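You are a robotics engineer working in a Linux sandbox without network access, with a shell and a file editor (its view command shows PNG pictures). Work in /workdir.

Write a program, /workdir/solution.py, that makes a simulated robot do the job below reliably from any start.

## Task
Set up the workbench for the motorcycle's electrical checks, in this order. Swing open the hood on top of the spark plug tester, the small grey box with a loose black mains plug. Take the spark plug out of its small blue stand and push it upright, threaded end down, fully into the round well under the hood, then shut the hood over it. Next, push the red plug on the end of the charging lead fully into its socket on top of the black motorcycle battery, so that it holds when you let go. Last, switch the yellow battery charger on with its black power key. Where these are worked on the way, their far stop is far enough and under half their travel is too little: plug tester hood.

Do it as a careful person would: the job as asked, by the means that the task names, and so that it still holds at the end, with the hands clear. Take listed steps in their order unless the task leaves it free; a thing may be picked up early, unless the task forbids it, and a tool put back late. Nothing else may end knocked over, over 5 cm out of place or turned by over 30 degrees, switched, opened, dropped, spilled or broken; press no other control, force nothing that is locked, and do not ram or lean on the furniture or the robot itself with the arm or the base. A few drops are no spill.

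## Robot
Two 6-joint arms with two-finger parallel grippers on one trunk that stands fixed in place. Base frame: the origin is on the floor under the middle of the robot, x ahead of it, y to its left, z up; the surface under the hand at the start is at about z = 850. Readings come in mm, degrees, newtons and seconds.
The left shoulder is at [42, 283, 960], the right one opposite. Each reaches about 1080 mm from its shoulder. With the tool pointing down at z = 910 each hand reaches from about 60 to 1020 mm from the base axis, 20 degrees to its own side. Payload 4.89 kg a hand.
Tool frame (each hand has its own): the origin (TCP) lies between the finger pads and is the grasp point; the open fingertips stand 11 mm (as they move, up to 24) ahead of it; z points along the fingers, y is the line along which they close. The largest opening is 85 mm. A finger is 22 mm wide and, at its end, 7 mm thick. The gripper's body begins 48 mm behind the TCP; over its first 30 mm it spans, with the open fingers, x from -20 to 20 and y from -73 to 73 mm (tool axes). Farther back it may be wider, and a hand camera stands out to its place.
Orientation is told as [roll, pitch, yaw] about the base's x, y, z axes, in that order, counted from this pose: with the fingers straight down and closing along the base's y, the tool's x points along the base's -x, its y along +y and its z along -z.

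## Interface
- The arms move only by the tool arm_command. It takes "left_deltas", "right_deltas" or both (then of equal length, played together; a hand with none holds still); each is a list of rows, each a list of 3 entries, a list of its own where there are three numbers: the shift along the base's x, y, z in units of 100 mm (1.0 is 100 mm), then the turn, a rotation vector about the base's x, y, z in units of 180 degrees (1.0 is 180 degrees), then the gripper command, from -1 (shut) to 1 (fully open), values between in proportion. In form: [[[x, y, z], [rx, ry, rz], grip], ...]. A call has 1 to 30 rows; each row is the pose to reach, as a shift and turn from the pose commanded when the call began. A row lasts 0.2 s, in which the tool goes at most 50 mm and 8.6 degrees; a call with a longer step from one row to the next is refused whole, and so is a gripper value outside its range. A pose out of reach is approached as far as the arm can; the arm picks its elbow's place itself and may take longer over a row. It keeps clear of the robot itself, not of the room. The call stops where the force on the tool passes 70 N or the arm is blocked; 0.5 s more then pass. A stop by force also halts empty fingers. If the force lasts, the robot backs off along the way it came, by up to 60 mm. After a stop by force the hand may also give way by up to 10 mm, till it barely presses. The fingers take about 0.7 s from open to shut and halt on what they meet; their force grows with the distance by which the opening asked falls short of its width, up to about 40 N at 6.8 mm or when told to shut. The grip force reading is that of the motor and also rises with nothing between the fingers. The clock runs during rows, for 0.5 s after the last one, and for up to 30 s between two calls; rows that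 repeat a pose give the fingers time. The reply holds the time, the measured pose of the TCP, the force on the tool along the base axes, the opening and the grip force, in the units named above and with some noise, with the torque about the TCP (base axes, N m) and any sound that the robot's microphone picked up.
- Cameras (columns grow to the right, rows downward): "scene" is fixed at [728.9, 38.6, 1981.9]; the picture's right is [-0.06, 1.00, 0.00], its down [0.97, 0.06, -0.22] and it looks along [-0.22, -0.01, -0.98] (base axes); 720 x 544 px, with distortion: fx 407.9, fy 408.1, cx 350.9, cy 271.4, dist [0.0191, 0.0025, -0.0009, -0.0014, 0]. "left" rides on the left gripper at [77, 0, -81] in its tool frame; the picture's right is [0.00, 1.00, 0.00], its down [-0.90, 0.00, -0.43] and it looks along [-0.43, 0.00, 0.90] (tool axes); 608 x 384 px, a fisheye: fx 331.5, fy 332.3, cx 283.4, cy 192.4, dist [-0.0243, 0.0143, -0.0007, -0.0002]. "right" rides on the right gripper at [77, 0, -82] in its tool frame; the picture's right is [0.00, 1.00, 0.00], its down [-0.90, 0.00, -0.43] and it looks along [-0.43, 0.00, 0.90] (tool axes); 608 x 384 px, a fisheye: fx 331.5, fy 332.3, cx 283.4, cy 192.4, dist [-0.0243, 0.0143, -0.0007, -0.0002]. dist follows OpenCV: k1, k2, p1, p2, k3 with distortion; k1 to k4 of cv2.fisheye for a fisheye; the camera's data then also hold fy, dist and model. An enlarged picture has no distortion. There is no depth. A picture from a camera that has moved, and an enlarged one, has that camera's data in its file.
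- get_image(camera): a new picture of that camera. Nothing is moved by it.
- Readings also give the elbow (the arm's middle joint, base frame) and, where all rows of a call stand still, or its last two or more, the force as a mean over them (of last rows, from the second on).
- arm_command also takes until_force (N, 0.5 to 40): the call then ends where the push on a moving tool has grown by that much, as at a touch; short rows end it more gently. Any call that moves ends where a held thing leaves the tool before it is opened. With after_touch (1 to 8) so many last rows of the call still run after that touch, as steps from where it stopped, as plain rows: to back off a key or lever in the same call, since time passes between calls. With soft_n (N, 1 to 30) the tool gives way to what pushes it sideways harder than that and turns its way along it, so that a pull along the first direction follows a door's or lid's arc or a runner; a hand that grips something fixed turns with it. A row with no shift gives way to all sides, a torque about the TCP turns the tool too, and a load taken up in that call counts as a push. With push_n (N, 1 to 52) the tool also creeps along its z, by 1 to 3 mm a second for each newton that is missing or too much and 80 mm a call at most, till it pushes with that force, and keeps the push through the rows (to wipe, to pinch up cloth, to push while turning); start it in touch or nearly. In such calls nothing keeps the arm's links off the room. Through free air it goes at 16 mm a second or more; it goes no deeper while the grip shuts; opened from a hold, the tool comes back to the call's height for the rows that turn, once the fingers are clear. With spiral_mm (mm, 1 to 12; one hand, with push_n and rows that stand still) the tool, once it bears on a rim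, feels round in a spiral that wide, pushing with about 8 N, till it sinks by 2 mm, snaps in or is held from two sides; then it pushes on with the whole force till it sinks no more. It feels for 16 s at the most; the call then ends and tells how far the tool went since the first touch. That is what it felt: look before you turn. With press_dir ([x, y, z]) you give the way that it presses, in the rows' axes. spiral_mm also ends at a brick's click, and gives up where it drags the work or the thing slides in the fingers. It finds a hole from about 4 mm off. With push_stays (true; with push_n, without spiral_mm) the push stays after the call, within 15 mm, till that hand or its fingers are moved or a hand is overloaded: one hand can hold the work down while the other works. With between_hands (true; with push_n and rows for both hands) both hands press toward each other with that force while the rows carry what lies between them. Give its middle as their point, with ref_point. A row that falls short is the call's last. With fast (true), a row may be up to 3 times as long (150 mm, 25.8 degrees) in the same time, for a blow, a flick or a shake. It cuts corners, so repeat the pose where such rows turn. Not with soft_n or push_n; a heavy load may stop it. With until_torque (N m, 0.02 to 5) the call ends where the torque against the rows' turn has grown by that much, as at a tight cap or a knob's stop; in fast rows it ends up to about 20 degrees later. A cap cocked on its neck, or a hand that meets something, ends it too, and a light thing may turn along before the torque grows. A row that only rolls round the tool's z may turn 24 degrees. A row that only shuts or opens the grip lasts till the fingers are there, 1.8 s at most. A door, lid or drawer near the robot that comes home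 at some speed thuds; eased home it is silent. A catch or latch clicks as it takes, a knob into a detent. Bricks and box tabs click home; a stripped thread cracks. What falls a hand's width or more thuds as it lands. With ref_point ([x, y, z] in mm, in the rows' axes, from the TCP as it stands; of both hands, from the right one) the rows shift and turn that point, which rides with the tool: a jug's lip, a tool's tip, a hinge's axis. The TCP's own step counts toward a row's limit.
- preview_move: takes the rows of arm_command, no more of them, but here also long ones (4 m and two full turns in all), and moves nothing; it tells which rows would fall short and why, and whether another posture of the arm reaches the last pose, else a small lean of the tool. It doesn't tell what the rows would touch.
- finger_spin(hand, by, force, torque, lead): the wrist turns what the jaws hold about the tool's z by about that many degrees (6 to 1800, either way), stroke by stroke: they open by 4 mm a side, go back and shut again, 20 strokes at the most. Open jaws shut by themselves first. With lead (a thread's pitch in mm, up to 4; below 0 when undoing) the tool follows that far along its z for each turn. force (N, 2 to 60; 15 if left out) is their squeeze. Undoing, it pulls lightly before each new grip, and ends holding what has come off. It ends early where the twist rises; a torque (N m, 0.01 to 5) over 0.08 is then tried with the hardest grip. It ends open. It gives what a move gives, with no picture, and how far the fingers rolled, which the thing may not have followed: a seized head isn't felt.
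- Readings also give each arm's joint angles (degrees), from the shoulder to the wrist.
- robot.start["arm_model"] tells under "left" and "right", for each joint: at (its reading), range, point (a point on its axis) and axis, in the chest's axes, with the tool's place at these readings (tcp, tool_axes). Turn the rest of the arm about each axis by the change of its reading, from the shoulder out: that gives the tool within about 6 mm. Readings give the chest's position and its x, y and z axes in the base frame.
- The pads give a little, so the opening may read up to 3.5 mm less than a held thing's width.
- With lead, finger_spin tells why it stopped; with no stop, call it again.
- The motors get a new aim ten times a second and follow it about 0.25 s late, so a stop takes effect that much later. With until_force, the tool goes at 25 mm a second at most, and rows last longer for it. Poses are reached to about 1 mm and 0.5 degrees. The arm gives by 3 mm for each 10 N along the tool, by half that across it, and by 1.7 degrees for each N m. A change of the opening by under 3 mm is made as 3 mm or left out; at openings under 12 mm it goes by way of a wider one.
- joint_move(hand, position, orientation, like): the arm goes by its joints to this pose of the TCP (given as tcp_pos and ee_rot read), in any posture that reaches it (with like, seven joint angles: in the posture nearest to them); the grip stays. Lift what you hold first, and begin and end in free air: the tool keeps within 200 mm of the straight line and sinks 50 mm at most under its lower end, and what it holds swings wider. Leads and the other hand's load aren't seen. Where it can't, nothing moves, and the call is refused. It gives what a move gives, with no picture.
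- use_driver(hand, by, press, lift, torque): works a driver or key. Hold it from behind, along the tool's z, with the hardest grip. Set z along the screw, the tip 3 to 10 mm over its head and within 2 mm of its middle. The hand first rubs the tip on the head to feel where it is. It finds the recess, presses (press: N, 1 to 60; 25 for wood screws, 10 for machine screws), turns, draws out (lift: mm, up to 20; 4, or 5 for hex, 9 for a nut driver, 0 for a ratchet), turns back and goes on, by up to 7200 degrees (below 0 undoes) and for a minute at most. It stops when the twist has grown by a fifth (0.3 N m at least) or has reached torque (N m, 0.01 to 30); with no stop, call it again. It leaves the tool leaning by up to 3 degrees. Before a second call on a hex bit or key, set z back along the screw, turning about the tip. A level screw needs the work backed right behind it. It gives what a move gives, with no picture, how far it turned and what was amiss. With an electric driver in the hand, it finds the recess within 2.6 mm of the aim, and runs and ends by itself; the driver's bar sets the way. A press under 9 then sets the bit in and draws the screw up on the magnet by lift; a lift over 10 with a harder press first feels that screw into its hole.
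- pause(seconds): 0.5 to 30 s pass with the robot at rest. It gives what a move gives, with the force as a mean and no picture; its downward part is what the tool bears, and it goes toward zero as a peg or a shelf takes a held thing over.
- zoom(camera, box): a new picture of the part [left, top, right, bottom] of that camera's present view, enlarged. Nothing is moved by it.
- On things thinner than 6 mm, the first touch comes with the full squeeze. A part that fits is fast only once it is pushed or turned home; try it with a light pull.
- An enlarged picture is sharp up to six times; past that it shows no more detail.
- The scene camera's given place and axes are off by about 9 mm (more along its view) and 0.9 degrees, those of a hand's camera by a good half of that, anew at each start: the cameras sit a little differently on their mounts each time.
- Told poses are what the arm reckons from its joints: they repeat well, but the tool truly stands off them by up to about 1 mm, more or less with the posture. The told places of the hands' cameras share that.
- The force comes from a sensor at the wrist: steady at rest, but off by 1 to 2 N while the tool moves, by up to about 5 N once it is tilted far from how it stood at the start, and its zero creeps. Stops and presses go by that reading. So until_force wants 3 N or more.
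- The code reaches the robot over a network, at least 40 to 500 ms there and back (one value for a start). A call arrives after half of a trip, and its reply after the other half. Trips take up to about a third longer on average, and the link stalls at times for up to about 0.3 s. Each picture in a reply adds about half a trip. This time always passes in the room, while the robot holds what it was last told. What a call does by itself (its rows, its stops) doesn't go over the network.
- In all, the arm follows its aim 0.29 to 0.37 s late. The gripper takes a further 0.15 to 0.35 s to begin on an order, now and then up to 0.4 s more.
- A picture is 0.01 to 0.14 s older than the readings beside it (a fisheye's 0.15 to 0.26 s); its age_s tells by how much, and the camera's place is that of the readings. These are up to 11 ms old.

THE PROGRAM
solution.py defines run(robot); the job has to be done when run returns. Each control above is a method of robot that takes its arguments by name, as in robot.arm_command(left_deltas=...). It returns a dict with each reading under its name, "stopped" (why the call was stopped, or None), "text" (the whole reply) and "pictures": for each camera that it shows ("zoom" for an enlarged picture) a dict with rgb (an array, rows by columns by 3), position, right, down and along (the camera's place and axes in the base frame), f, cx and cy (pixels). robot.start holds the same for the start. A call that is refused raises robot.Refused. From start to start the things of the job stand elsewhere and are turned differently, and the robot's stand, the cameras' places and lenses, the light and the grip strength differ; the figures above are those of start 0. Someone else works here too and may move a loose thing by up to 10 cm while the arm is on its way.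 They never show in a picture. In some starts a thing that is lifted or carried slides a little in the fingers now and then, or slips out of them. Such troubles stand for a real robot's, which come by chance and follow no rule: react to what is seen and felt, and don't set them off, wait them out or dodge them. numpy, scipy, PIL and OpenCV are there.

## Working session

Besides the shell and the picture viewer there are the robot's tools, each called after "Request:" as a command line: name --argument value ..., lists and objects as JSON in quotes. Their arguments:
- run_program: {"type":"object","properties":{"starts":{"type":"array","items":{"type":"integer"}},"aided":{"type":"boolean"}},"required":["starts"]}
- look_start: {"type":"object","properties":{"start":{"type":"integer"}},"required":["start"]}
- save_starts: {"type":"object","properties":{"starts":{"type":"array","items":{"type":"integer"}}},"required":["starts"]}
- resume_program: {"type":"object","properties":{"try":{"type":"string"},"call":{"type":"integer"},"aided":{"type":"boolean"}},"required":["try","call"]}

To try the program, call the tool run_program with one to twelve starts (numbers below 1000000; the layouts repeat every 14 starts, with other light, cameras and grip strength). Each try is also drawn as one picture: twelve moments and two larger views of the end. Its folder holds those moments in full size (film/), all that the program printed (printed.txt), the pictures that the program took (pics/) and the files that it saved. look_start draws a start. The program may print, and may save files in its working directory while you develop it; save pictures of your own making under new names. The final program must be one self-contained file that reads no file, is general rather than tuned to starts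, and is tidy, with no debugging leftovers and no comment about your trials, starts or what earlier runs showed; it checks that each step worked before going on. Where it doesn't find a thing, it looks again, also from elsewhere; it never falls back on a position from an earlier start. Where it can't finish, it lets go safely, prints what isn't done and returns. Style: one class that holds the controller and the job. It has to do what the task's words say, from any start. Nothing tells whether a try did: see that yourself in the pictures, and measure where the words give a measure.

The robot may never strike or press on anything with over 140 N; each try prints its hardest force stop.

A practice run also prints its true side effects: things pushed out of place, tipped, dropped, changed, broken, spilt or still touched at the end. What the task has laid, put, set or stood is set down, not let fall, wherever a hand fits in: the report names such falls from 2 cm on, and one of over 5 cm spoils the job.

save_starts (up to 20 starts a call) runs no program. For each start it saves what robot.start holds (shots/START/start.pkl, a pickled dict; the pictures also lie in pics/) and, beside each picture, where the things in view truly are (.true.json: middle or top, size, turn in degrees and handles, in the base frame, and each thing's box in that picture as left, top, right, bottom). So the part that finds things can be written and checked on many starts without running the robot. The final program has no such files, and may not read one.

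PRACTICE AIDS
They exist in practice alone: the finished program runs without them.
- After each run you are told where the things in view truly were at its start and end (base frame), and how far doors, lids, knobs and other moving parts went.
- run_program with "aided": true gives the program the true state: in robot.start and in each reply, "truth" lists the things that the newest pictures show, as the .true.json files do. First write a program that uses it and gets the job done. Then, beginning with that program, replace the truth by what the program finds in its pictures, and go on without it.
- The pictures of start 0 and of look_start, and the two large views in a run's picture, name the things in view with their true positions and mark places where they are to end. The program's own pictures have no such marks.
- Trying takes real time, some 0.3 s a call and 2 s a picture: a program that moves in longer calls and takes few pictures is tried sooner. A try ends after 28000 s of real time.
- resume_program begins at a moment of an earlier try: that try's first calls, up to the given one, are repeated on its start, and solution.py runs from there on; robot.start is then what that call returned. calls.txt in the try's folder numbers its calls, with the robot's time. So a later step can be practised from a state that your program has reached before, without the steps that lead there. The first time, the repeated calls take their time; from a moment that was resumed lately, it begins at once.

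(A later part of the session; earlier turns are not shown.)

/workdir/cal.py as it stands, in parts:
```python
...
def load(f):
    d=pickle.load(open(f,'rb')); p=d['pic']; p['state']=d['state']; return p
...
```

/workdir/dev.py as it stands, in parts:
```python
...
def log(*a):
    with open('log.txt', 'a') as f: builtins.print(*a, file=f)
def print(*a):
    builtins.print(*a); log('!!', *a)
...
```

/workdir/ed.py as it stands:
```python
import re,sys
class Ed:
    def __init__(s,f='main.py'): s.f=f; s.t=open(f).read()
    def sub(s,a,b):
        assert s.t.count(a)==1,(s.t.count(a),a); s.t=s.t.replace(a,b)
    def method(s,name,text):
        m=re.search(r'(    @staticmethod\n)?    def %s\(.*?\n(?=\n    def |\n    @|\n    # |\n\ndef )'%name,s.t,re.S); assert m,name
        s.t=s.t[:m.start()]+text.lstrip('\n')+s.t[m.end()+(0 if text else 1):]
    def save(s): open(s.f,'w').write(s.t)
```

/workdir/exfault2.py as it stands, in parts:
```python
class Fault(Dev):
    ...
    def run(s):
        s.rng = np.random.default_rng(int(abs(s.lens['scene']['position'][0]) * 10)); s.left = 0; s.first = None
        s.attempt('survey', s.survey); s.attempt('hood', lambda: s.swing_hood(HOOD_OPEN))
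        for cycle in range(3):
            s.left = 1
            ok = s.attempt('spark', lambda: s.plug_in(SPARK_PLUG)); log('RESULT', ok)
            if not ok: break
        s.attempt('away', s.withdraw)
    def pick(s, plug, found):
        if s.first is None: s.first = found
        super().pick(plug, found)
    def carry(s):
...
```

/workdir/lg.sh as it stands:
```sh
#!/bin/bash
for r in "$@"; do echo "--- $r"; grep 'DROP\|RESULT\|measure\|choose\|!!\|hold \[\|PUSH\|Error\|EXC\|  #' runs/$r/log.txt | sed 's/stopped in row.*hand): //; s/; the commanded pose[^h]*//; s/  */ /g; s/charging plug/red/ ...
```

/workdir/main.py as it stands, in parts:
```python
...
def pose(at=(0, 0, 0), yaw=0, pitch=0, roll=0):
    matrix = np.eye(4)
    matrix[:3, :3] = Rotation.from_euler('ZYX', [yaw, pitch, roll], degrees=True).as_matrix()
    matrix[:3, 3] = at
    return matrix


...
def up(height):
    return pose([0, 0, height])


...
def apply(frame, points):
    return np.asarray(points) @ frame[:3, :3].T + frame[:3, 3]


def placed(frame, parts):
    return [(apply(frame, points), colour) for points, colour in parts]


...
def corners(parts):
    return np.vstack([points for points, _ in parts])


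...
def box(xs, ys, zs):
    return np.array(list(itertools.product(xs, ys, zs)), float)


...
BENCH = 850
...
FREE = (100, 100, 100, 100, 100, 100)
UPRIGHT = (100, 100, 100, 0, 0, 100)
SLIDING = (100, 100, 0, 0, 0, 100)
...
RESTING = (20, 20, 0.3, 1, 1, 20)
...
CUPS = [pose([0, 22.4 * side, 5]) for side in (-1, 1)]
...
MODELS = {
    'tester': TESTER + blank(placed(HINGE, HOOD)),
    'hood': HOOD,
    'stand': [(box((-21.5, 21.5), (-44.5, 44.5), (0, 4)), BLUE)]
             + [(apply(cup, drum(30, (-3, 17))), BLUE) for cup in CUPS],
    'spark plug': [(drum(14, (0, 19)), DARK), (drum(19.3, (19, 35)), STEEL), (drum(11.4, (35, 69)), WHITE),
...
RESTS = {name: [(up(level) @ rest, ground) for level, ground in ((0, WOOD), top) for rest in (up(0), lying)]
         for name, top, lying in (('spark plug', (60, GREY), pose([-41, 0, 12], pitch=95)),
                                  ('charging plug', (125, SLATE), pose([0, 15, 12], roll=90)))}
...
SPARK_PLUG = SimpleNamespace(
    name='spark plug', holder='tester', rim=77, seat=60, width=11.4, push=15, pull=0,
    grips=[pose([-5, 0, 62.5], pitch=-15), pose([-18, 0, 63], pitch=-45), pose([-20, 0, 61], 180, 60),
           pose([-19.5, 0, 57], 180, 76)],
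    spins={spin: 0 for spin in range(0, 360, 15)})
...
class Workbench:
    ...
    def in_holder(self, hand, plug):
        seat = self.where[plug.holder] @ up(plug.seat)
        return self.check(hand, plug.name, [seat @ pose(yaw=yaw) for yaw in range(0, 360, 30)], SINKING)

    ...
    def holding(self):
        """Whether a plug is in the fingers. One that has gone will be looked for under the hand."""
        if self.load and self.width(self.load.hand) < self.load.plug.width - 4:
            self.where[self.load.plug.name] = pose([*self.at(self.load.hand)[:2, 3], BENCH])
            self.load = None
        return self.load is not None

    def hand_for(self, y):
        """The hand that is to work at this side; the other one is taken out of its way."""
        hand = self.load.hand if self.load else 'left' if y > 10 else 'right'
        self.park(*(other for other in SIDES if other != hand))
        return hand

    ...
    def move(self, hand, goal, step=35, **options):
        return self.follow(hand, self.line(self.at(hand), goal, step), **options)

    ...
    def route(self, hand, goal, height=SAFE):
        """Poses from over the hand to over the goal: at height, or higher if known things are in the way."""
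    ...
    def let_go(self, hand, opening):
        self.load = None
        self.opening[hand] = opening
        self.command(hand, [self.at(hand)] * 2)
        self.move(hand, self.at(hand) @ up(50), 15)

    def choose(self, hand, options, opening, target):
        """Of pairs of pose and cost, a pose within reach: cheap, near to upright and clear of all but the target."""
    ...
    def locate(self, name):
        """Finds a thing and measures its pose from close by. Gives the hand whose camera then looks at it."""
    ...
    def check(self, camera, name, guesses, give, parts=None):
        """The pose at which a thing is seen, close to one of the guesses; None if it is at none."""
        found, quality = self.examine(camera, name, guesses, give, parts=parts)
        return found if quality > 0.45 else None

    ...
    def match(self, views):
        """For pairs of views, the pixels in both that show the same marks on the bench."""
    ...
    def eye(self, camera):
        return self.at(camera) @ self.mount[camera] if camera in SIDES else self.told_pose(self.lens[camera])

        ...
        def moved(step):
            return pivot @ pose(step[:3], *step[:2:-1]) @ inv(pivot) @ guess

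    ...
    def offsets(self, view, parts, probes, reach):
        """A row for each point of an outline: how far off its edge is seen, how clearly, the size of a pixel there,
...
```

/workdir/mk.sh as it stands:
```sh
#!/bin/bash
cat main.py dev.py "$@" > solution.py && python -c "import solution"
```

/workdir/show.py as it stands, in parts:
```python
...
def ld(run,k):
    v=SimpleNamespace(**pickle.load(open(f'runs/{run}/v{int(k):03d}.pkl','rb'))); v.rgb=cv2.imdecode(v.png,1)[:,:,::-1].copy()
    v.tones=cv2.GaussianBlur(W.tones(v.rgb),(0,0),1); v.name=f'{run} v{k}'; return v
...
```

```bash
cd /workdir && cat > e3.py <<'EOF'
from ed import Ed
e=Ed()
e.sub('''# The grips are poses of the hand on the plug, leaning less or more, that leave its foot free; they may be turned
# round the plug by the spins, which keep the fingers off a lead.
''','''# The grips are poses of the hand on the plug, leaning less or more, that leave its foot free; the lifts are those for
# a plug that lies. Both may be turned round the plug by the spins, each at a cost, which keep the fingers off a lead.
''')
e.sub('''    grips=[pose([-5, 0, 62.5], pitch=-15), pose([-18, 0, 63], pitch=-45), pose([-20, 0, 61], 180, 60),
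           pose([-19.5, 0, 57], 180, 76)],
''','''    grips=[pose([-5, 0, 62.5], pitch=-15), pose([-18, 0, 63], pitch=-45)],
    lifts=[pose([-19, 0, z], pitch=-90) @ pose(yaw=half) for z in (50, 66, 6) for half in (0, 180)],
''')
e.sub('''    grips=[up(37), pose([-9.5, 0, 38.8], pitch=-30), pose([-15, 0, 36], pitch=-50)],
''','''    grips=[up(37), pose([-9.5, 0, 38.8], pitch=-30), pose([-15, 0, 36], pitch=-50)],
    lifts=[pose([-15, 0, 36], pitch=-50), pose([-15, 0, 36], 180, 50)],
''')
e.sub('''def gap(a, b):''','''def lies(frame):
    return frame[2, 2] < 0.4


def gap(a, b):''')
e.sub('''        if not self.holding():
            self.pick(plug, self.find_plug(plug))
        else:
            self.locate(plug.holder)
        hand = self.load.hand
''','''        if self.holding():
            self.locate(plug.holder)
        else:
            self.find_plug(plug)
            self.pick(plug, plug.lifts if lies(self.where[plug.name]) else plug.grips)
        if lies(self.load.hold):
            self.lay_on_holder()
            self.locate(plug.name)
            self.pick(plug, plug.grips)
        hand = self.load.hand
''')
e.method('find_plug','''
    def find_plug(self, plug):
        """Finds a plug in its holder, in the stand or wherever it has come to rest."""
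        hand = self.locate(plug.holder)
        found = self.in_holder(hand, plug)
        if found is None and plug is SPARK_PLUG:
            hand = self.locate('stand')
            found = self.check(hand, plug.name, [self.where['stand'] @ cup for cup in CUPS], RESTING)
        if found is not None:
            found = self.measure(hand, plug.name, found)
        if found is None:
            self.locate(plug.name)
        else:
            self.where[plug.name] = found
''')
e.sub('''    def pick(self, plug, found):
        hand = self.hand_for((found[1, 3] + self.where[plug.holder][1, 3]) / 2)
        self.where[plug.name] = found
        options = [(found @ pose(yaw=spin) @ grip, cost + 2 * rank)
                   for spin, cost in plug.spins.items() for rank, grip in enumerate(plug.grips)]
''','''    def pick(self, plug, grips):
        found = self.where[plug.name]
        hand = self.hand_for((found @ grips[0] + self.where[plug.holder])[1, 3] / 2)
        options = [(found @ pose(yaw=spin) @ grip, cost + 2 * rank)
                   for spin, cost in plug.spins.items() for rank, grip in enumerate(grips)]
''')
e.sub('''    def carry(self):
''','''    def lay_on_holder(self):
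        """Lays a plug that is held crosswise on top of its holder, where the hand has room to take it by its end."""
        hand, plug = self.load.hand, self.load.plug
        shelf = self.where[plug.holder] @ pose([-50, 0, 0], -90) @ RESTS[plug.name][-1][0]
        options = [(shelf @ pose(yaw=spin) @ inv(self.load.hold), 0) for spin in plug.spins]
        self.set_down(self.choose(hand, options, plug.width, plug.name))
        self.where[plug.name] = shelf

    def set_down(self, goal):
        hand, plug = self.load.hand, self.load.plug
        self.travel(hand, up(30) @ goal, height=BENCH)
        self.move(hand, up(-5) @ goal, 3, until_force=4)
        self.let_go(hand, plug.width + 15)

    def carry(self):
''')
e.sub('''            hand, origin = self.load.hand, self.load.origin
            self.travel(hand, up(40) @ origin, height=BENCH)
            self.move(hand, up(-3) @ origin, 4, until_force=4)
            self.let_go(hand, 45)
''','''            self.set_down(self.load.origin)
''')
e.sub("option[0][2, 2] > 0.15","not lies(option[0])")
e.sub("way = self.route(hand, goal)[::3] + [goal]","way = self.route(hand, goal)[::-3][::-1] + [goal]")
e.sub('''            parts.append(apply(self.load.hold, box((-10, 10), (-10, 10), (0, 30))))
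            target = self.load.plug.name
''','''            target = self.load.plug.name
            parts += [points for points, _ in placed(self.load.hold, MODELS[target])]
''')
e.method('measure','''
    def measure(self, hand, name, guess):
        """The pose of a plug that stands, leans or lies, from views from two sides; None if they don't agree."""
        parts, start, views = MODELS[name], self.at(hand), []
        guesses = tumbled(guess, parts)
        for aside in ([0, -70, 0], [60, 70, 0]):
            self.travel(hand, pose(aside) @ start)
            views.append(self.view(hand, np.vstack([apply(guess, corners(parts)) for guess in guesses]), name))
        found = self.best_fit(views, parts, guesses, FREE, 10)[0]
        (x, y, z), middle = found[:3, 2], centre(found, parts)
        flat = [pose([*middle[:2], BENCH], np.degrees(np.arctan2(y, x)) + half) @ rest
                for rest, _ in RESTS[name] if lies(rest) for half in (0, 180)]
        flat = [rest for rest in flat if abs(z) < 0.2 and rest[2, 3] - 15 < middle[2] < rest[2, 3] + 4]
        poses, give = (flat, SLIDING) if flat else ([pose(found[:3, 3])], UPRIGHT) if z > 0.99 else ([found], FREE)
        guesses = [guess @ pose(yaw=spin) for guess in poses for spin in range(0, 360, 15)]
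        found, quality = self.best_fit(views, parts, guesses, give)
        return found if quality > 0.42 and apply(found, corners(parts))[:, 2].min() > BENCH - 7 else None
''')
e.sub('''def tumbled(frame, parts):
    """A model's pose, and others round the same middle in which it stands, leans or lies every way."""
    half = corners(parts)[:, 2].max() / 2
    return [frame] + [pose(apply(frame, [0, 0, half]), yaw, tilt) @ up(-half)
''','''def centre(frame, parts):
    return apply(frame, [0, 0, corners(parts)[:, 2].max() / 2])


def tumbled(frame, parts):
    """A model's pose, and others round the same middle in which it stands, leans or lies every way."""
    return [frame] + [pose(centre(frame, parts), yaw, tilt) @ pose(-centre(up(0), parts))
''')
e.sub('''        middle = up(corners(MODELS[name])[:, 2].max() / 2)
''','''        middle = pose(centre(up(0), MODELS[name]))
''')
e.sub('''        for reach in np.geomspace(reach, 0.8, 5):
            probes = [moved(state + probe) @ inv(moved(state)) for probe in 0.1 * np.eye(6)[free]]
            edges = [self.offsets(view, placed(moved(state), parts), probes, reach) for view in views]
''','''        def layered(view):
            from_below = parts is MODELS['spark plug'] and (inv(guess) @ view.pose)[2, 3] < 20
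            return placed(moved(state), parts[::-1] if from_below else parts)

        for reach in np.geomspace(reach, 0.8, 5):
            probes = [moved(state + probe) @ inv(moved(state)) for probe in 0.1 * np.eye(6)[free]]
            edges = [self.offsets(view, layered(view), probes, reach) for view in views]
''')
e.save()
EOF
python e3.py && sed -i 's/def pick(s, plug, found):/def pick(s, plug, grips):/; s/if s.first is None: s.first = found/if s.first is None: s.first = s.where[plug.name]/; s/super().pick(plug, found)/super().pick(plug, grips)/' exfault.py exfault2.py && sed -i 's/for cycle in range(3)/for cycle in range(2)/' exfault2.py && ./mk.sh exfault2.py && cat > t13.py <<'EOF'
# offline: measure() on saved view pairs
import re,glob
from show import *
class V(Workbench):
    def at(s,h): return np.eye(4)
    def travel(s,*a,**k): pass
    def view(s,*a,**k): return s.vs.pop(0)
    def best_fit(s,*a,**k):
        s.last=super().best_fit(*a,**k); s.give=a[3]; return s.last
X=V.__new__(V)
for f in sorted(glob.glob('runs/02[0-2]_*/log.txt')):
    run=f.split('/')[1]; seen=set()
    for l in open(f):
        m=re.match(r'\s+v(\d+) #\d+ measure (spark plug|charging plug) q(\S+) .*tilt (\d+) err',l)
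        if m and int(m[4])>8:
            k=int(m[1]); name=m[2]; v=ld(run,k); t=v.T[name]; c=tuple(t['centre'])
            if c in seen: continue
            seen.add(c); X.vs=[ld(run,k-1),v]; g=v.fits[0][1]
            r=X.measure('left',name,g); f_,q=X.last
            print(run,k,name[:5],'ok' if r is not None else 'NO',f'{q:.2f}',np.round(centre(f_,MODELS[name])-c,1),'tilt',round(np.degrees(np.arccos(f_[2,2]))),t['tilt'],{SLIDING:'flat',FREE:'free',UPRIGHT:'up'}[X.give])
EOF
python t13.py
```

```text
020_start21 65 spark ok 0.61 [-0.4 -0.3  0.4] tilt 95 95 flat
020_start28 77 charg ok 0.88 [0.  1.1 0.3] tilt 45 46 free
020_start29 56 spark ok 0.55 [0.4 1.4 0.4] tilt 95 95 flat
021_start29 51 spark ok 0.70 [ 0.4 -0.5  0.4] tilt 95 95 flat
021_start29 73 spark ok 0.64 [-0.3 -0.8 -0.6] tilt 95 95 flat
021_start29 95 charg ok 0.87 [ 1.1  0.3 -0.4] tilt 47 47 free
021_start29 108 charg ok 0.80 [0.4 0.4 0.7] tilt 40 39 free
021_start32 97 spark NO 0.47 [ 215.3  121.5 -105.6] tilt 78 0 free
021_start32 234 charg ok 0.82 [-0.1  0.9  0.7] tilt 42 42 free
021_start35 201 spark NO 0.34 [209.   96.6 -92.6] tilt 95 0 flat
021_start35 306 charg ok 0.93 [ 0.8  0.6 -0.7] tilt 49 50 free
022_start22 53 spark ok 0.59 [-1.4 -0.6  0.4] tilt 95 95 flat
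022_start23 81 spark ok 0.52 [-0.4  0.2  0.4] tilt 95 95 flat
022_start24 56 spark ok 0.56 [ 0.1 -1.1  0.4] tilt 95 95 flat
022_start25 53 spark ok 0.66 [0.4 1.  0.4] tilt 95 95 flat
022_start26 54 spark ok 0.46 [0.4 0.5 0.4] tilt 95 95 flat
022_start27 57 spark ok 0.59 [1.2 1.3 0.4] tilt 95 95 flat
```

Request:
run_program --starts '[22,23,24,25,26,27]' --aided true

```text
start 22: the program ran to its end; ended at 758 s after 415 calls; force stops 0; side effects: none; picture: runs/023_start22/film.png
truly, at the start (base frame, mm): plug tester hood middle [385.0, 0.0, 973.0], turned to -0.0 degrees (shut 0.0, open 80.0); spark plug middle [420.0, 243.0, 896.0], turned -90.0 degrees; plug tester well top [400.0, 0.0, 910.0], turned -90.0 degrees; motorcycle battery middle [681.0, 233.0, 921.0], turned -103.0 degrees; charger power key middle [935.0, 158.0, 924.0], slid to -0.0 (shut 0.0, open 2.0); plug test key middle [310.0, -49.0, 911.0], slid to -0.0 (shut 0.0, open 2.0); spark plug tester plug middle [440.0, -150.0, 871.0], turned -90.0 degrees; spark plug tester middle [364.0, 0.0, 889.0], turned -90.0 degrees; spark plug tester cord middle [391.0, -109.0, 868.0]; copper paste tin middle [525.0, 310.0, 863.0], turned -90.0 degrees; sponge middle [530.0, -155.0, 866.0]; radiator cap middle [635.0, 380.0, 856.0], turned -90.0 degrees; bronze bush middle [720.0, 400.0, 890.0], slid to 0.0 (shut 0.0, open 26.0); spark plug stand middle [420.0, 220.0, 861.0], turned -90.0 degrees; suspension rocker middle [720.0, 400.0, 864.0], turned -90.0 degrees; wire brush middle [625.0, -60.0, 870.0], turned -90.0 degrees
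truly, at the end (base frame, mm): plug tester hood middle [489.0, 0.0, 975.0], turned to 80.0 degrees (shut 0.0, open 80.0); spark plug middle [401.0, 0.0, 951.0], turned -180.0 degrees; plug tester well top [400.0, 0.0, 910.0], turned -90.0 degrees; motorcycle battery middle [681.0, 233.0, 921.0], turned -103.0 degrees; charger power key middle [935.0, 158.0, 924.0], slid to -0.0 (shut 0.0, open 2.0); lid middle [540.0, -700.0, 1065.0], turned -180.0 degrees; measuring jug middle [530.0, -520.0, 922.0], turned -90.0 degrees; bronze bush middle [720.0, 400.0, 890.0], slid to 0.0 (shut 0.0, open 26.0); press ram middle [910.0, 440.0, 1045.0], slid to 0.0 (shut 0.0, open 36.0); radiator cap middle [635.0, 380.0, 856.0], turned -90.0 degrees; copper paste tin middle [525.0, 310.0, 863.0], turned -90.0 degrees; brake disc middle [570.0, -320.0, 852.0], turned -90.0 degrees; motor oil bottle middle [540.0, -700.0, 961.0], turned -180.0 degrees; M10 hex bolt middle [670.0, -513.0, 858.0], turned -10.0 degrees; suspension rocker middle [720.0, 400.0, 864.0], turned -90.0 degrees; press lever middle [986.0, 390.0, 1190.0], turned to 0.0 degrees (shut 0.0, open 114.0)
truly, parts that move: plug tester hood turns from 0 (shut) to 80 (open) degrees: -0 at the start, -0 to 80 on the way, 80 at the end; charger power key slides from 0 (shut) to 2 (open) mm: -0 at the start, -0 to -0 on the way, -0 at the end; plug test key slides from 0 (shut) to 2 (open) mm: -0 at the start, -0 to -0 on the way, -0 at the end; bronze bush slides from 0 (shut) to 26 (open) mm: 0 at the start, 0 to 0 on the way, 0 at the end; press ram slides from 0 (shut) to 36 (open) mm: 0 at the start, 0 to 0 on the way, 0 at the end; bath timer dial turns from 0 (shut) to 90 (open) degrees: 0 at the start, 0 to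 0 on the way, 0 at the end; bath start key slides from 0 (shut) to 2 (open) mm: -0 at the start, -0 to -0 on the way, -0 at the end; high tension contact slides from 0 (shut) to 5 (open) mm: -0 at the start, -0 to -0 on the way, -0 at the end
Could not spark: it slipped out of the fingers
Could not spark: it slipped out of the fingers

start 23: the program ran to its end; ended at 638 s after 424 calls; force stops 0; side effects: none; picture: runs/023_start23/film.png
truly, at the start (base frame, mm): plug tester hood middle [385.0, -50.0, 973.0], turned to -0.0 degrees (shut 0.0, open 80.0); spark plug middle [420.0, 193.0, 896.0], turned -90.0 degrees; plug tester well top [400.0, -50.0, 910.0], turned -90.0 degrees; motorcycle battery middle [717.0, 190.0, 921.0], turned 93.0 degrees; charger power key middle [935.0, 108.0, 924.0], slid to -0.0 (shut 0.0, open 2.0); plug test key middle [310.0, -99.0, 911.0], slid to -0.0 (shut 0.0, open 2.0); spark plug tester middle [364.0, -50.0, 889.0], turned -90.0 degrees; copper paste tin middle [525.0, 260.0, 863.0], turned -90.0 degrees; spark plug tester cord middle [391.0, -159.0, 868.0]; spark plug tester plug middle [440.0, -200.0, 871.0], turned -90.0 degrees; spark plug stand middle [420.0, 170.0, 861.0], turned -90.0 degrees; radiator cap middle [635.0, 330.0, 856.0], turned -90.0 degrees; bronze bush middle [720.0, 350.0, 890.0], slid to 0.0 (shut 0.0, open 26.0); sponge middle [530.0, -205.0, 866.0]; spanner middle [580.0, 120.0, 854.0], turned -90.0 degrees
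truly, at the end (base frame, mm): plug tester hood middle [490.0, -50.0, 975.0], turned to 80.0 degrees (shut 0.0, open 80.0); spark plug middle [401.0, -50.0, 951.0], turned -79.0 degrees; plug tester well top [401.0, -50.0, 910.0], turned -90.0 degrees; motorcycle battery middle [717.0, 190.0, 921.0], turned 93.0 degrees; charger power key middle [935.0, 108.0, 924.0], slid to -0.0 (shut 0.0, open 2.0); measuring jug middle [530.0, -570.0, 922.0], turned -90.0 degrees; lid middle [540.0, -750.0, 1065.0], turned -180.0 degrees; bronze bush middle [720.0, 350.0, 890.0], slid to 0.0 (shut 0.0, open 26.0); brake disc middle [570.0, -370.0, 852.0], turned -90.0 degrees; press ram middle [910.0, 390.0, 1045.0], slid to 0.0 (shut 0.0, open 36.0); radiator cap middle [635.0, 330.0, 856.0], turned -90.0 degrees; red workshop rag middle [600.0, 554.0, 855.0], its own corners [[470.0, 679.0, 853.0], [472.0, 432.0, 855.0], [729.0, 433.0, 853.0], [730.0, 680.0, 854.0]], 97% lying open; copper paste tin middle [525.0, 260.0, 863.0], turned -90.0 degrees; suspension rocker middle [720.0, 350.0, 864.0], turned -90.0 degrees; press lever middle [986.0, 340.0, 1190.0], turned to 0.0 degrees (shut 0.0, open 114.0); M10 hex bolt middle [670.0, -563.0, 858.0], turned -10.0 degrees
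truly, parts that move: plug tester hood turns from 0 (shut) to 80 (open) degrees: -0 at the start, -0 to 80 on the way, 80 at the end; charger power key slides from 0 (shut) to 2 (open) mm: -0 at the start, -0 to -0 on the way, -0 at the end; plug test key slides from 0 (shut) to 2 (open) mm: -0 at the start, -0 to -0 on the way, -0 at the end; bronze bush slides from 0 (shut) to 26 (open) mm: 0 at the start, 0 to 0 on the way, 0 at the end; press ram slides from 0 (shut) to 36 (open) mm: 0 at the start, 0 to 0 on the way, 0 at the end; press lever turns from 0 (shut) to 114 (open) degrees: 0 at the start, 0 to 0 on the way, 0 at the end; bath timer dial turns from 0 (shut) to 90 (open) degrees: 0 at the start, 0 to 0 on the way, 0 at the end; bath start key slides from 0 (shut) to 2 (open) mm: -0 at the start, -0 to -0 on the way, -0 at the end
Could not spark: it slipped out of the fingers
Could not spark: it slipped out of the fingers
Could not spark: it slipped out of the fingers

start 24: the program ran to its end; ended at 956 s after 519 calls; force stops 0; side effects: none; picture: runs/023_start24/film.png
truly, at the start (base frame, mm): plug tester hood middle [385.0, 0.0, 973.0], turned to -0.0 degrees (shut 0.0, open 80.0); spark plug middle [420.0, 243.0, 896.0], turned -90.0 degrees; plug tester well top [400.0, 0.0, 910.0], turned -90.0 degrees; motorcycle battery middle [678.0, 227.0, 921.0], turned -104.0 degrees; charger power key middle [935.0, 158.0, 924.0], slid to -0.0 (shut 0.0, open 2.0); plug test key middle [310.0, -49.0, 911.0], slid to -0.0 (shut 0.0, open 2.0); copper paste tin middle [525.0, 310.0, 863.0], turned -90.0 degrees; spark plug tester middle [364.0, 0.0, 889.0], turned -90.0 degrees; spark plug tester plug middle [440.0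, -150.0, 871.0], turned -90.0 degrees; spark plug stand middle [420.0, 220.0, 861.0], turned -90.0 degrees; spark plug tester cord middle [391.0, -109.0, 868.0]; radiator cap middle [635.0, 380.0, 856.0], turned -90.0 degrees; spanner middle [580.0, 170.0, 854.0], turned -90.0 degrees; sponge middle [530.0, -155.0, 866.0]; bronze bush middle [720.0, 400.0, 890.0], slid to 0.0 (shut 0.0, open 26.0)
truly, at the end (base frame, mm): plug tester hood middle [489.0, 0.0, 975.0], turned to 80.0 degrees (shut 0.0, open 80.0); spark plug middle [401.0, 0.0, 951.0], turned 118.0 degrees; plug tester well top [400.0, 0.0, 910.0], turned -90.0 degrees; motorcycle battery middle [678.0, 227.0, 921.0], turned -104.0 degrees; charger power key middle [935.0, 158.0, 924.0], slid to -0.0 (shut 0.0, open 2.0); lid middle [540.0, -700.0, 1065.0], turned -180.0 degrees; measuring jug middle [530.0, -520.0, 922.0], turned -90.0 degrees; bronze bush middle [720.0, 400.0, 890.0], slid to 0.0 (shut 0.0, open 26.0); press ram middle [910.0, 440.0, 1045.0], slid to 0.0 (shut 0.0, open 36.0); radiator cap middle [635.0, 380.0, 856.0], turned -90.0 degrees; copper paste tin middle [525.0, 310.0, 863.0], turned -90.0 degrees; brake disc middle [570.0, -320.0, 852.0], turned -90.0 degrees; motor oil bottle middle [540.0, -700.0, 961.0], turned -180.0 degrees; M10 hex bolt middle [670.0, -513.0, 858.0], turned -10.0 degrees; suspension rocker middle [720.0, 400.0, 864.0], turned -90.0 degrees; press lever middle [986.0, 390.0, 1190.0], turned to 0.0 degrees (shut 0.0, open 114.0)
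truly, parts that move: plug tester hood turns from 0 (shut) to 80 (open) degrees: -0 at the start, -0 to 80 on the way, 80 at the end; charger power key slides from 0 (shut) to 2 (open) mm: -0 at the start, -0 to -0 on the way, -0 at the end; plug test key slides from 0 (shut) to 2 (open) mm: -0 at the start, -0 to -0 on the way, -0 at the end; bronze bush slides from 0 (shut) to 26 (open) mm: 0 at the start, 0 to 0 on the way, 0 at the end; press ram slides from 0 (shut) to 36 (open) mm: 0 at the start, 0 to 0 on the way, 0 at the end; press lever turns from 0 (shut) to 114 (open) degrees: 0 at the start, 0 to 0 on the way, 0 at the end; bath timer dial turns from 0 (shut) to 90 (open) degrees: 0 at the start, 0 to 0 on the way, 0 at the end; bath start key slides from 0 (shut) to 2 (open) mm: -0 at the start, -0 to -0 on the way, -0 at the end
Could not spark: it slipped out of the fingers
Could not spark: something is in the way
Could not spark: something is in the way
Could not spark: the hand has no way to get at the spark plug
Could not spark: it slipped out of the fingers

start 25: the program ran to its end; ended at 1084 s after 786 calls; force stops 0; side effects: none; picture: runs/023_start25/film.png
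truly, at the start (base frame, mm): plug tester hood middle [385.0, -50.0, 973.0], turned to -0.0 degrees (shut 0.0, open 80.0); spark plug middle [420.0, 193.0, 896.0], turned -90.0 degrees; plug tester well top [400.0, -50.0, 910.0], turned -90.0 degrees; motorcycle battery middle [685.0, 150.0, 921.0], turned -178.0 degrees; charger power key middle [935.0, 108.0, 924.0], slid to -0.0 (shut 0.0, open 2.0); spark plug tester plug middle [440.0, -200.0, 871.0], turned -90.0 degrees; plug test key middle [310.0, -99.0, 911.0], slid to -0.0 (shut 0.0, open 2.0); copper paste tin middle [525.0, 260.0, 863.0], turned -90.0 degrees; spark plug tester cord middle [391.0, -159.0, 868.0]; radiator cap middle [635.0, 330.0, 856.0], turned -90.0 degrees; bronze bush middle [720.0, 350.0, 890.0], slid to 0.0 (shut 0.0, open 26.0); sponge middle [530.0, -205.0, 866.0]; spark plug tester middle [364.0, -50.0, 889.0], turned -90.0 degrees; suspension rocker middle [720.0, 350.0, 864.0], turned -90.0 degrees; wire brush middle [625.0, -110.0, 870.0], turned -90.0 degrees; press ram middle [910.0, 390.0, 1045.0], slid to 0.0 (shut 0.0, open 36.0)
truly, at the end (base frame, mm): plug tester hood middle [489.0, -49.0, 975.0], turned to 80.0 degrees (shut 0.0, open 80.0); spark plug middle [401.0, -50.0, 951.0], turned -120.0 degrees; plug tester well top [400.0, -50.0, 910.0], turned -90.0 degrees; motorcycle battery middle [685.0, 150.0, 921.0], turned -178.0 degrees; charger power key middle [935.0, 108.0, 924.0], slid to -0.0 (shut 0.0, open 2.0); measuring jug middle [530.0, -570.0, 922.0], turned -90.0 degrees; lid middle [540.0, -750.0, 1065.0], turned -180.0 degrees; bronze bush middle [720.0, 350.0, 890.0], slid to 0.0 (shut 0.0, open 26.0); brake disc middle [570.0, -370.0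, 852.0], turned -90.0 degrees; press ram middle [910.0, 390.0, 1045.0], slid to 0.0 (shut 0.0, open 36.0); radiator cap middle [635.0, 330.0, 856.0], turned -90.0 degrees; red workshop rag middle [600.0, 554.0, 855.0], its own corners [[470.0, 679.0, 853.0], [472.0, 432.0, 855.0], [729.0, 433.0, 853.0], [730.0, 680.0, 854.0]], 97% lying open; copper paste tin middle [525.0, 260.0, 863.0], turned -90.0 degrees; suspension rocker middle [720.0, 350.0, 864.0], turned -90.0 degrees; press lever middle [986.0, 340.0, 1190.0], turned to 0.0 degrees (shut 0.0, open 114.0); M10 hex bolt middle [670.0, -563.0, 858.0], turned -10.0 degrees
truly, parts that move: plug tester hood turns from 0 (shut) to 80 (open) degrees: -0 at the start, -0 to 80 on the way, 80 at the end; charger power key slides from 0 (shut) to 2 (open) mm: -0 at the start, -0 to -0 on the way, -0 at the end; plug test key slides from 0 (shut) to 2 (open) mm: -0 at the start, -0 to -0 on the way, -0 at the end; bronze bush slides from 0 (shut) to 26 (open) mm: 0 at the start, 0 to 0 on the way, 0 at the end; press ram slides from 0 (shut) to 36 (open) mm: 0 at the start, 0 to 0 on the way, 0 at the end; press lever turns from 0 (shut) to 114 (open) degrees: 0 at the start, 0 to 0 on the way, 0 at the end; bath timer dial turns from 0 (shut) to 90 (open) degrees: 0 at the start, 0 to 0 on the way, 0 at the end; bath start key slides from 0 (shut) to 2 (open) mm: -0 at the start, -0 to -0 on the way, -0 at the end
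Could not spark: it slipped out of the fingers
Could not spark: the spark plug is nowhere to be seen
Could not spark: the spark plug is nowhere to be seen
Could not spark: the hand has no way to get at the spark plug
Could not spark: it slipped out of the fingers

start 26: the program ran to its end; ended at 742 s after 418 calls; force stops 0; side effects: none; picture: runs/023_start26/film.png
truly, at the start (base frame, mm): plug tester hood middle [385.0, -50.0, 973.0], turned to -0.0 degrees (shut 0.0, open 80.0); spark plug middle [420.0, 192.0, 896.0], turned -90.0 degrees; plug tester well top [400.0, -50.0, 910.0], turned -90.0 degrees; motorcycle battery middle [665.0, 126.0, 921.0], turned 87.0 degrees; charger power key middle [935.0, 108.0, 924.0], slid to -0.0 (shut 0.0, open 2.0); plug test key middle [310.0, -99.0, 911.0], slid to -0.0 (shut 0.0, open 2.0); spark plug tester plug middle [440.0, -200.0, 871.0], turned -90.0 degrees; copper paste tin middle [525.0, 260.0, 863.0], turned -90.0 degrees; spark plug tester cord middle [391.0, -159.0, 868.0]; spark plug tester middle [364.0, -50.0, 889.0], turned -90.0 degrees; sponge middle [530.0, -205.0, 866.0]; spark plug stand middle [420.0, 170.0, 861.0], turned -90.0 degrees; radiator cap middle [635.0, 330.0, 856.0], turned -90.0 degrees; wire brush middle [625.0, -110.0, 870.0], turned -90.0 degrees; bronze bush middle [720.0, 350.0, 890.0], slid to 0.0 (shut 0.0, open 26.0); spanner middle [580.0, 120.0, 854.0], turned -90.0 degrees
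truly, at the end (base frame, mm): plug tester hood middle [489.0, -50.0, 975.0], turned to 80.0 degrees (shut 0.0, open 80.0); spark plug middle [401.0, -50.0, 951.0], turned -61.0 degrees; plug tester well top [400.0, -50.0, 910.0], turned -90.0 degrees; motorcycle battery middle [665.0, 126.0, 921.0], turned 87.0 degrees; charger power key middle [935.0, 108.0, 924.0], slid to -0.0 (shut 0.0, open 2.0); measuring jug middle [530.0, -570.0, 922.0], turned -90.0 degrees; lid middle [540.0, -750.0, 1065.0], turned 180.0 degrees; bronze bush middle [720.0, 350.0, 890.0], slid to 0.0 (shut 0.0, open 26.0); brake disc middle [570.0, -370.0, 852.0], turned -90.0 degrees; press ram middle [910.0, 390.0, 1045.0], slid to 0.0 (shut 0.0, open 36.0); radiator cap middle [635.0, 330.0, 856.0], turned -90.0 degrees; red workshop rag middle [600.0, 554.0, 855.0], its own corners [[470.0, 679.0, 853.0], [472.0, 432.0, 855.0], [729.0, 432.0, 853.0], [730.0, 680.0, 854.0]], 97% lying open; copper paste tin middle [525.0, 260.0, 863.0], turned -90.0 degrees; suspension rocker middle [720.0, 350.0, 864.0], turned -90.0 degrees; press lever middle [986.0, 340.0, 1190.0], turned to 0.0 degrees (shut 0.0, open 114.0); M10 hex bolt middle [670.0, -564.0, 858.0], turned -10.0 degrees
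truly, parts that move: plug tester hood turns from 0 (shut) to 80 (open) degrees: -0 at the start, -0 to 80 on the way, 80 at the end; charger power key slides from 0 (shut) to 2 (open) mm: -0 at the start, -0 to -0 on the way, -0 at the end; plug test key slides from 0 (shut) to 2 (open) mm: -0 at the start, -0 to -0 on the way, -0 at the end; bronze bush slides from 0 (shut) to 26 (open) mm: 0 at the start, 0 to 0 on the way, 0 at the end; press ram slides from 0 (shut) to 36 (open) mm: 0 at the start, 0 to 0 on the way, 0 at the end; press lever turns from 0 (shut) to 114 (open) degrees: 0 at the start, 0 to 0 on the way, 0 at the end; bath timer dial turns from 0 (shut) to 90 (open) degrees: 0 at the start, 0 to 0 on the way, 0 at the end; bath start key slides from 0 (shut) to 2 (open) mm: -0 at the start, -0 to -0 on the way, -0 at the end
Could not spark: it slipped out of the fingers
Could not spark: it slipped out of the fingers

start 27: the program ran to its end; ended at 675 s after 415 calls; force stops 0; side effects: none; picture: runs/023_start27/film.png
truly, at the start (base frame, mm): plug tester hood middle [385.0, -50.0, 973.0], turned to -0.0 degrees (shut 0.0, open 80.0); spark plug middle [420.0, 192.0, 896.0], turned -90.0 degrees; plug tester well top [400.0, -50.0, 910.0], turned -90.0 degrees; motorcycle battery middle [673.0, 193.0, 921.0], turned 86.0 degrees; charger power key middle [935.0, 108.0, 924.0], slid to -0.0 (shut 0.0, open 2.0); copper paste tin middle [525.0, 260.0, 863.0], turned -90.0 degrees; plug test key middle [310.0, -99.0, 911.0], slid to -0.0 (shut 0.0, open 2.0); spark plug stand middle [420.0, 170.0, 861.0], turned -90.0 degrees; radiator cap middle [635.0, 330.0, 856.0], turned -90.0 degrees; spark plug tester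 middle [364.0, -50.0, 889.0], turned -90.0 degrees; spanner middle [580.0, 120.0, 854.0], turned -90.0 degrees; bronze bush middle [720.0, 350.0, 890.0], slid to 0.0 (shut 0.0, open 26.0); spark plug tester cord middle [391.0, -159.0, 868.0]; spark plug tester plug middle [440.0, -200.0, 871.0], turned -90.0 degrees; suspension rocker middle [720.0, 350.0, 864.0], turned -90.0 degrees; sponge middle [530.0, -205.0, 866.0]
truly, at the end (base frame, mm): plug tester hood middle [489.0, -50.0, 975.0], turned to 80.0 degrees (shut 0.0, open 80.0); spark plug middle [400.0, -50.0, 951.0], turned 120.0 degrees; plug tester well top [400.0, -50.0, 910.0], turned -90.0 degrees; motorcycle battery middle [673.0, 193.0, 921.0], turned 86.0 degrees; charger power key middle [935.0, 108.0, 924.0], slid to -0.0 (shut 0.0, open 2.0); measuring jug middle [530.0, -570.0, 922.0], turned -90.0 degrees; lid middle [540.0, -750.0, 1065.0], turned 180.0 degrees; bronze bush middle [720.0, 350.0, 890.0], slid to 0.0 (shut 0.0, open 26.0); brake disc middle [570.0, -370.0, 852.0], turned -90.0 degrees; press ram middle [910.0, 390.0, 1045.0], slid to 0.0 (shut 0.0, open 36.0); radiator cap middle [635.0, 330.0, 856.0], turned -90.0 degrees; red workshop rag middle [600.0, 554.0, 855.0], its own corners [[470.0, 679.0, 853.0], [472.0, 432.0, 855.0], [729.0, 432.0, 853.0], [730.0, 680.0, 854.0]], 97% lying open; copper paste tin middle [525.0, 260.0, 863.0], turned -90.0 degrees; suspension rocker middle [720.0, 350.0, 864.0], turned -90.0 degrees; press lever middle [986.0, 340.0, 1190.0], turned to 0.0 degrees (shut 0.0, open 114.0); M10 hex bolt middle [670.0, -564.0, 858.0], turned -10.0 degrees
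truly, parts that move: plug tester hood turns from 0 (shut) to 80 (open) degrees: -0 at the start, -0 to 80 on the way, 80 at the end; charger power key slides from 0 (shut) to 2 (open) mm: -0 at the start, -0 to -0 on the way, -0 at the end; plug test key slides from 0 (shut) to 2 (open) mm: -0 at the start, -0 to -0 on the way, -0 at the end; bronze bush slides from 0 (shut) to 26 (open) mm: 0 at the start, 0 to 0 on the way, 0 at the end; press ram slides from 0 (shut) to 36 (open) mm: 0 at the start, 0 to 0 on the way, 0 at the end; press lever turns from 0 (shut) to 114 (open) degrees: 0 at the start, 0 to 0 on the way, 0 at the end; bath timer dial turns from 0 (shut) to 90 (open) degrees: 0 at the start, 0 to 0 on the way, 0 at the end; bath start key slides from 0 (shut) to 2 (open) mm: -0 at the start, -0 to -0 on the way, -0 at the end
Could not spark: it slipped out of the fingers
Could not spark: it slipped out of the fingers
```

```bash
cd /workdir && for r in 23 24 25; do N=70 ./lg.sh 023_start$r | sed -n '1p;6,$p' | cut -c1-125; done
```

```text
--- 023_start23
 #145 l [ 405.2 118.7 1015.7] [-14.6 -24.1 5.3] F [ 0. -0.8 0.1] w 38.3 heard: thud
DROP spk 0.36 [405.6 118.7 165.6]
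!! Could not spark: it slipped out of the fingers
 v51 #180 measure spk q0.77 [414.8 109.6 850.5] [-43.1 0. 0. ] tilt 0 err [0.8 0.6 0.5] tilt 0 -107.0
 choose left [410. 108.1 913. ] [ 16.9 -15. 0. ] clear 18.1
 choose left [ 396.3 -50.7 1005.1] [ 0.2 -15.5 0.1] clear 11.4
 hold [-0.1 -0.2 0.9] before err [0.7 0. 0.4] tilt 0
 #203 l [396.8 -49.6 973.2] [ 0.2 -15.6 0.1] F [ 0.3 -0.1 1.2] w 11.9 touch
 #204 l [396.9 -50.1 973. ] [ 0.2 -15.8 0.1] F [-1. 1.4 13.9] w 11.9 PUSH 
RESULT True
 v63 #235 measure spk q0.88 [401.7 -50.7 911.1] [120.9 0. 0. ] tilt 0 err [ 0.7 -0.7 1.1] tilt 0 -125.0
 choose right [396.7 -50.8 973.6] [ 0.9 -15. -0. ] clear 15.9
 choose right [ 396.4 -51.2 1003.8] [ 0.1 -15.1 0.3] clear 11.4
 hold [-0. -0.1 -0.1] before err [0.5 0.2 1.2] tilt 0
 #262 r [ 383.1 109.8 1013.5] [ 6.1 -31.6 -2.5] F [1.4 1.2 0.5] w 38.3 heard: thud
DROP spk 0.43 [383.4 109.7 163.5]
!! Could not spark: it slipped out of the fingers
 v79 #301 measure spk q0.57 [384.4 116.3 862. ] [108.7 -29.9 -95.8] tilt 95 err [-0.8 0.2 0.4] tilt 95 -71.0
 choose left [334.9 102.3 876.6] [15.8 -5. 0. ] clear 24.5
 choose left [350.8 -61. 936.3] [90.1 -5.4 0.3] clear -0.8
 #315 l [351.1 -61.1 936.1] [ 0.3 -5.2 90.2] F [ 0.4 -0.5 1.2] w 11.9 touch
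 v84 #333 measure spk q0.68 [351.1 -10.3 922. ] [ 3.2 29.9 95.8] tilt 95 err [ 0.3 -1.1 -0.6] tilt 95 3.0
 choose right [351.5 -74.6 934.4] [-89.7 50. -0. ] clear 0.4
 choose right [ 383.2 -51.1 1004.7] [ 0.2 -45.1 -0. ] clear 1.2
 #346 r [ 351.8 -73.8 1014. ] [ 0.2 49.9 -89.5] F [ 2.4 -1.2 -1.6] w 0.0 the held thing left the tool; the comma
!! Could not spark: it slipped out of the fingers
 v97 #386 measure spk q0.81 [357.4 -65.3 910.6] [-120.5 0. 0. ] tilt 0 err [ 0.4 -0.3 0.6] tilt 0 -79.0
 choose right [352.4 -65.3 973.1] [ -0.5 -15. 0. ] clear 28.2
 choose right [ 395.7 -49.8 1004.5] [ 0.1 -15. 0.1] clear 11.5
 hold [-0.3 -0.1 0.6] before err [ 0.8 -1.6 0.2] tilt 1
 #408 r [396.8 -49.7 972.6] [ 0.5 -15. 0.3] F [1.3 0.8 0.7] w 11.9 touch
 #409 r [396.8 -49.2 972.5] [ 0.4 -15.5 0.2] F [-1.5 -2.1 16.6] w 11.9 PUSH 
RESULT True
--- 023_start24
DROP spk 0.13 [412.4 203.7 163.7]
!! Could not spark: it slipped out of the fingers
 v53 #186 measure spk q0.59 [516.1 232.5 862. ] [-143.2 44.8 97.1] tilt 95 err [-1.5 0.2 0.4] tilt 95 -145.0
 choose left [488.9 276.2 876.6] [121.8 5. 0. ] clear 23.9
 #195 l [489.5 276.7 898.2] [ -0.1 5.2 121.6] F [-0.7 0.4 1.8] w 31.6 touchh
!! Could not spark: something is in the way
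 v64 #230 measure spk q0.61 [515.9 232.9 862. ] [ 30.6 14.9 -95.2] tilt 95 err [-1.7 0.6 0.4] tilt 95 -145.0
 choose left [488.7 276.6 876.6] [-58.1 -5. 0. ] clear 23.6
 #239 l [489. 277.6 898.6] [ -0.1 -5. -58.1] F [-0.3 0.1 1.5] w 31.9 touchh
!! Could not spark: something is in the way
 v75 #274 measure spk q0.58 [516.1 232.5 862. ] [-156.8 -59.6 99.9] tilt 95 err [-1.4 0.2 0.4] tilt 95 -145.0
 choose left [512.1 238.9 880.4] [121.8 5. 0. ] clear 33.6
!! Could not spark: the hand has no way to get at the spk
 choose left [349.6 33.4 940.7] [-89.8 5. 0.2] clear -0.7
 #304 l [349.7 33.3 940.4] [ 0.2 5. -89.8] F [0.7 0.8 1.6] w 13.9 touch
 v82 #322 measure spk q0.69 [349.3 40. 922. ] [171.7 59.6 -99.9] tilt 95 err [-0.5 -1.9 -0.6] tilt 95 3.0
 choose right [349.6 -24.3 934.4] [-89.7 50. -0. ] clear 0.4
 choose right [ 382.1 -0.6 1004.8] [ 0.1 -44.9 0.3] clear 0.8
 hold [-0.1 0.1 0.5] before err [-0.4 0.5 0.7] tilt 1
 #346 r [382.4 -0.4 973.6] [ 0.3 -44.8 -0.1] F [0.7 1.3 0.5] w 12.0 touch
 #347 r [382.2 -0.2 973.3] [ 0.5 -45.5 -0.3] F [ 0.5 0.2 13.6] w 12.0 PUSH 
RESULT True
 v94 #378 measure spk q0.83 [399.9 -0.5 911.2] [105.3 0. 0. ] tilt 0 err [-0.1 -0.5 1.2] tilt 0 61.0
 choose right [394.9 -0.5 973.7] [ 0.3 -15. 0. ] clear 16.2
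 choose right [ 394.8 -0.6 1003.7] [ -0. -14.9 0.3] clear 11.5
 hold [ 0. 0. -0.2] before err [-0.1 -0.5 1. ] tilt 0
 #405 r [ 385. 136. 1014.6] [ 8.8 -30.2 -3.5] F [ 0. 0.9 -1.1] w 38.9 heard: thud
DROP spk 0.44 [385.7 136.3 164. ]
!! Could not spark: it slipped out of the fingers
 v110 #444 measure spk q0.63 [436. 132.5 862. ] [158. 59.6 99.9] tilt 95 err [-0.2 1.6 0.4] tilt 95 146.0
 choose left [439.9 139. 880.4] [59.4 5. -0. ] clear 18.6
 choose left [349.9 33.1 940.5] [-90. 5.1 0.4] clear -0.7
 #459 l [349.6 33.4 940.5] [ 0.5 5.2 -90.1] F [0.6 0.1 1.3] w 13.9 touch
 v115 #477 measure spk q0.71 [349.8 39.8 922. ] [179.8 0. -95. ] tilt 95 err [-0.3 -1.1 -0.6] tilt 95 -3.0
 choose right [349.6 -24.5 934.4] [-90.2 50. -0. ] clear 0.4
 choose right [ 381.6 -0.4 1005.4] [ -0. -45. -0.4] clear 0.8
 hold [ 0.2 -0.1 0.4] before err [ 0.3 -0.1 0.9] tilt 0
 #501 r [383.2 1. 974.3] [ -0.9 -45.1 -0.2] F [ 0.9 1.2 -0.5] w 12.0 touch
 #502 r [382.2 1.2 973.9] [ -0.8 -45.8 -0.4] F [ 1.6 -0.4 13.1] w 12.0 PUSH 
RESULT True
--- 023_start25
 #145 l [ 382.8 80.8 1015.7] [10.5 -1.3 -1.6] F [-0.6 0.4 -0.5] w 38.7 heard: thud
DROP spk 0.52 [382.8 80.5 165.2]
!! Could not spark: it slipped out of the fingers
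!! Could not spark: the spk is nowhere to be seen
!! Could not spark: the spk is nowhere to be seen
 v202 #546 measure spk q0.55 [402.3 131.9 862. ] [129.1 -85. 180. ] tilt 95 err [-0.4 0.6 0.4] tilt 96 -52.0
 choose left [359.8 184.2 875.2] [129.1 5. -0. ] clear 14.1
!! Could not spark: the hand has no way to get at the spk
 choose left [350.6 -76.4 935.2] [-89.9 5.1 0.1] clear -0.7
 #575 l [351.2 -76.6 935.2] [ -0.1 5.3 -90. ] F [-0.4 0. 1.9] w 11.6 touch
 v209 #593 measure spk q0.69 [350.9 -9.6 922. ] [-171.7 -59.6 -99.9] tilt 95 err [-0.4 -1.5 -0.6] tilt 95 90.0
 choose right [350.5 -74. 934.4] [-90.3 50. 0. ] clear 0.4
 choose right [ 382.6 -50. 1005.1] [ 0.2 -45.1 -0.3] clear 0.6
 hold [0. 0. 0.] before err [-0.1 -0.7 0.5] tilt 0
 #617 r [382.5 -50.3 973.5] [ -0.2 -45.1 0.3] F [ 0.6 -0.9 -1.1] w 12.0 touch
 #618 r [382.3 -49.6 973.1] [ -0.1 -46. -0.1] F [ 0.3 -1.9 14.8] w 12.0 PUSH 
RESULT True
 v221 #647 measure spk q0.89 [399.7 -50.2 911. ] [74.7 0. 0. ] tilt 0 err [-0.3 -0.2 1. ] tilt 0 0.0
 choose right [394.7 -50.1 973.5] [ -0.3 -15. 0. ] clear 16.1
 choose right [ 394.2 -50.8 1005.1] [ -0. -14.8 -0.3] clear 11.5
 hold [-0. 0.1 0.5] before err [-0.9 -0.2 0.9] tilt 0
 #674 r [ 379. 87.4 1014.5] [ 14.5 -24.5 -5.2] F [ 0.4 0.2 -1.2] w 38.4 heard: thud
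DROP spk 0.47 [379.5 87.7 164.1]
!! Could not spark: it slipped out of the fingers
 v237 #713 measure spk q0.69 [332.6 131.1 862. ] [-21.4 29.9 -95.8] tilt 95 err [ 0.5 -0.2 0.4] tilt 95 -16.0
 choose left [348.9 179.9 876.6] [71.5 5. -0. ] clear 24.5
 choose left [349.3 -60.7 937. ] [-89.9 5.3 -0.2] clear -0.8
 #727 l [349.8 -60.6 937.1] [ -0.1 5.2 -90. ] F [-0.2 -0.5 1.7] w 12.0 touch
 v242 #745 measure spk q0.72 [349.2 -8.8 922. ] [176.9 29.9 -95.8] tilt 95 err [-0.9 -1.6 -0.6] tilt 95 -177.0
 choose right [349. -73.1 934.4] [-90.2 50. -0. ] clear 0.4
 choose right [ 382. -50.7 1004.6] [ 0.1 -44.8 0.5] clear 0.6
 hold [-0. -0. -0.4] before err [-1. -0.5 0.9] tilt 0
 #769 r [382.9 -51.3 973.5] [ 0.9 -45.1 -0.1] F [ 1.2 -0.7 -1.9] w 12.0 touch
 #770 r [382.5 -50.8 973.1] [ 1.1 -46.1 -0.4] F [ 0.9 -2.5 14.5] w 12.0 PUSH 
RESULT True
```

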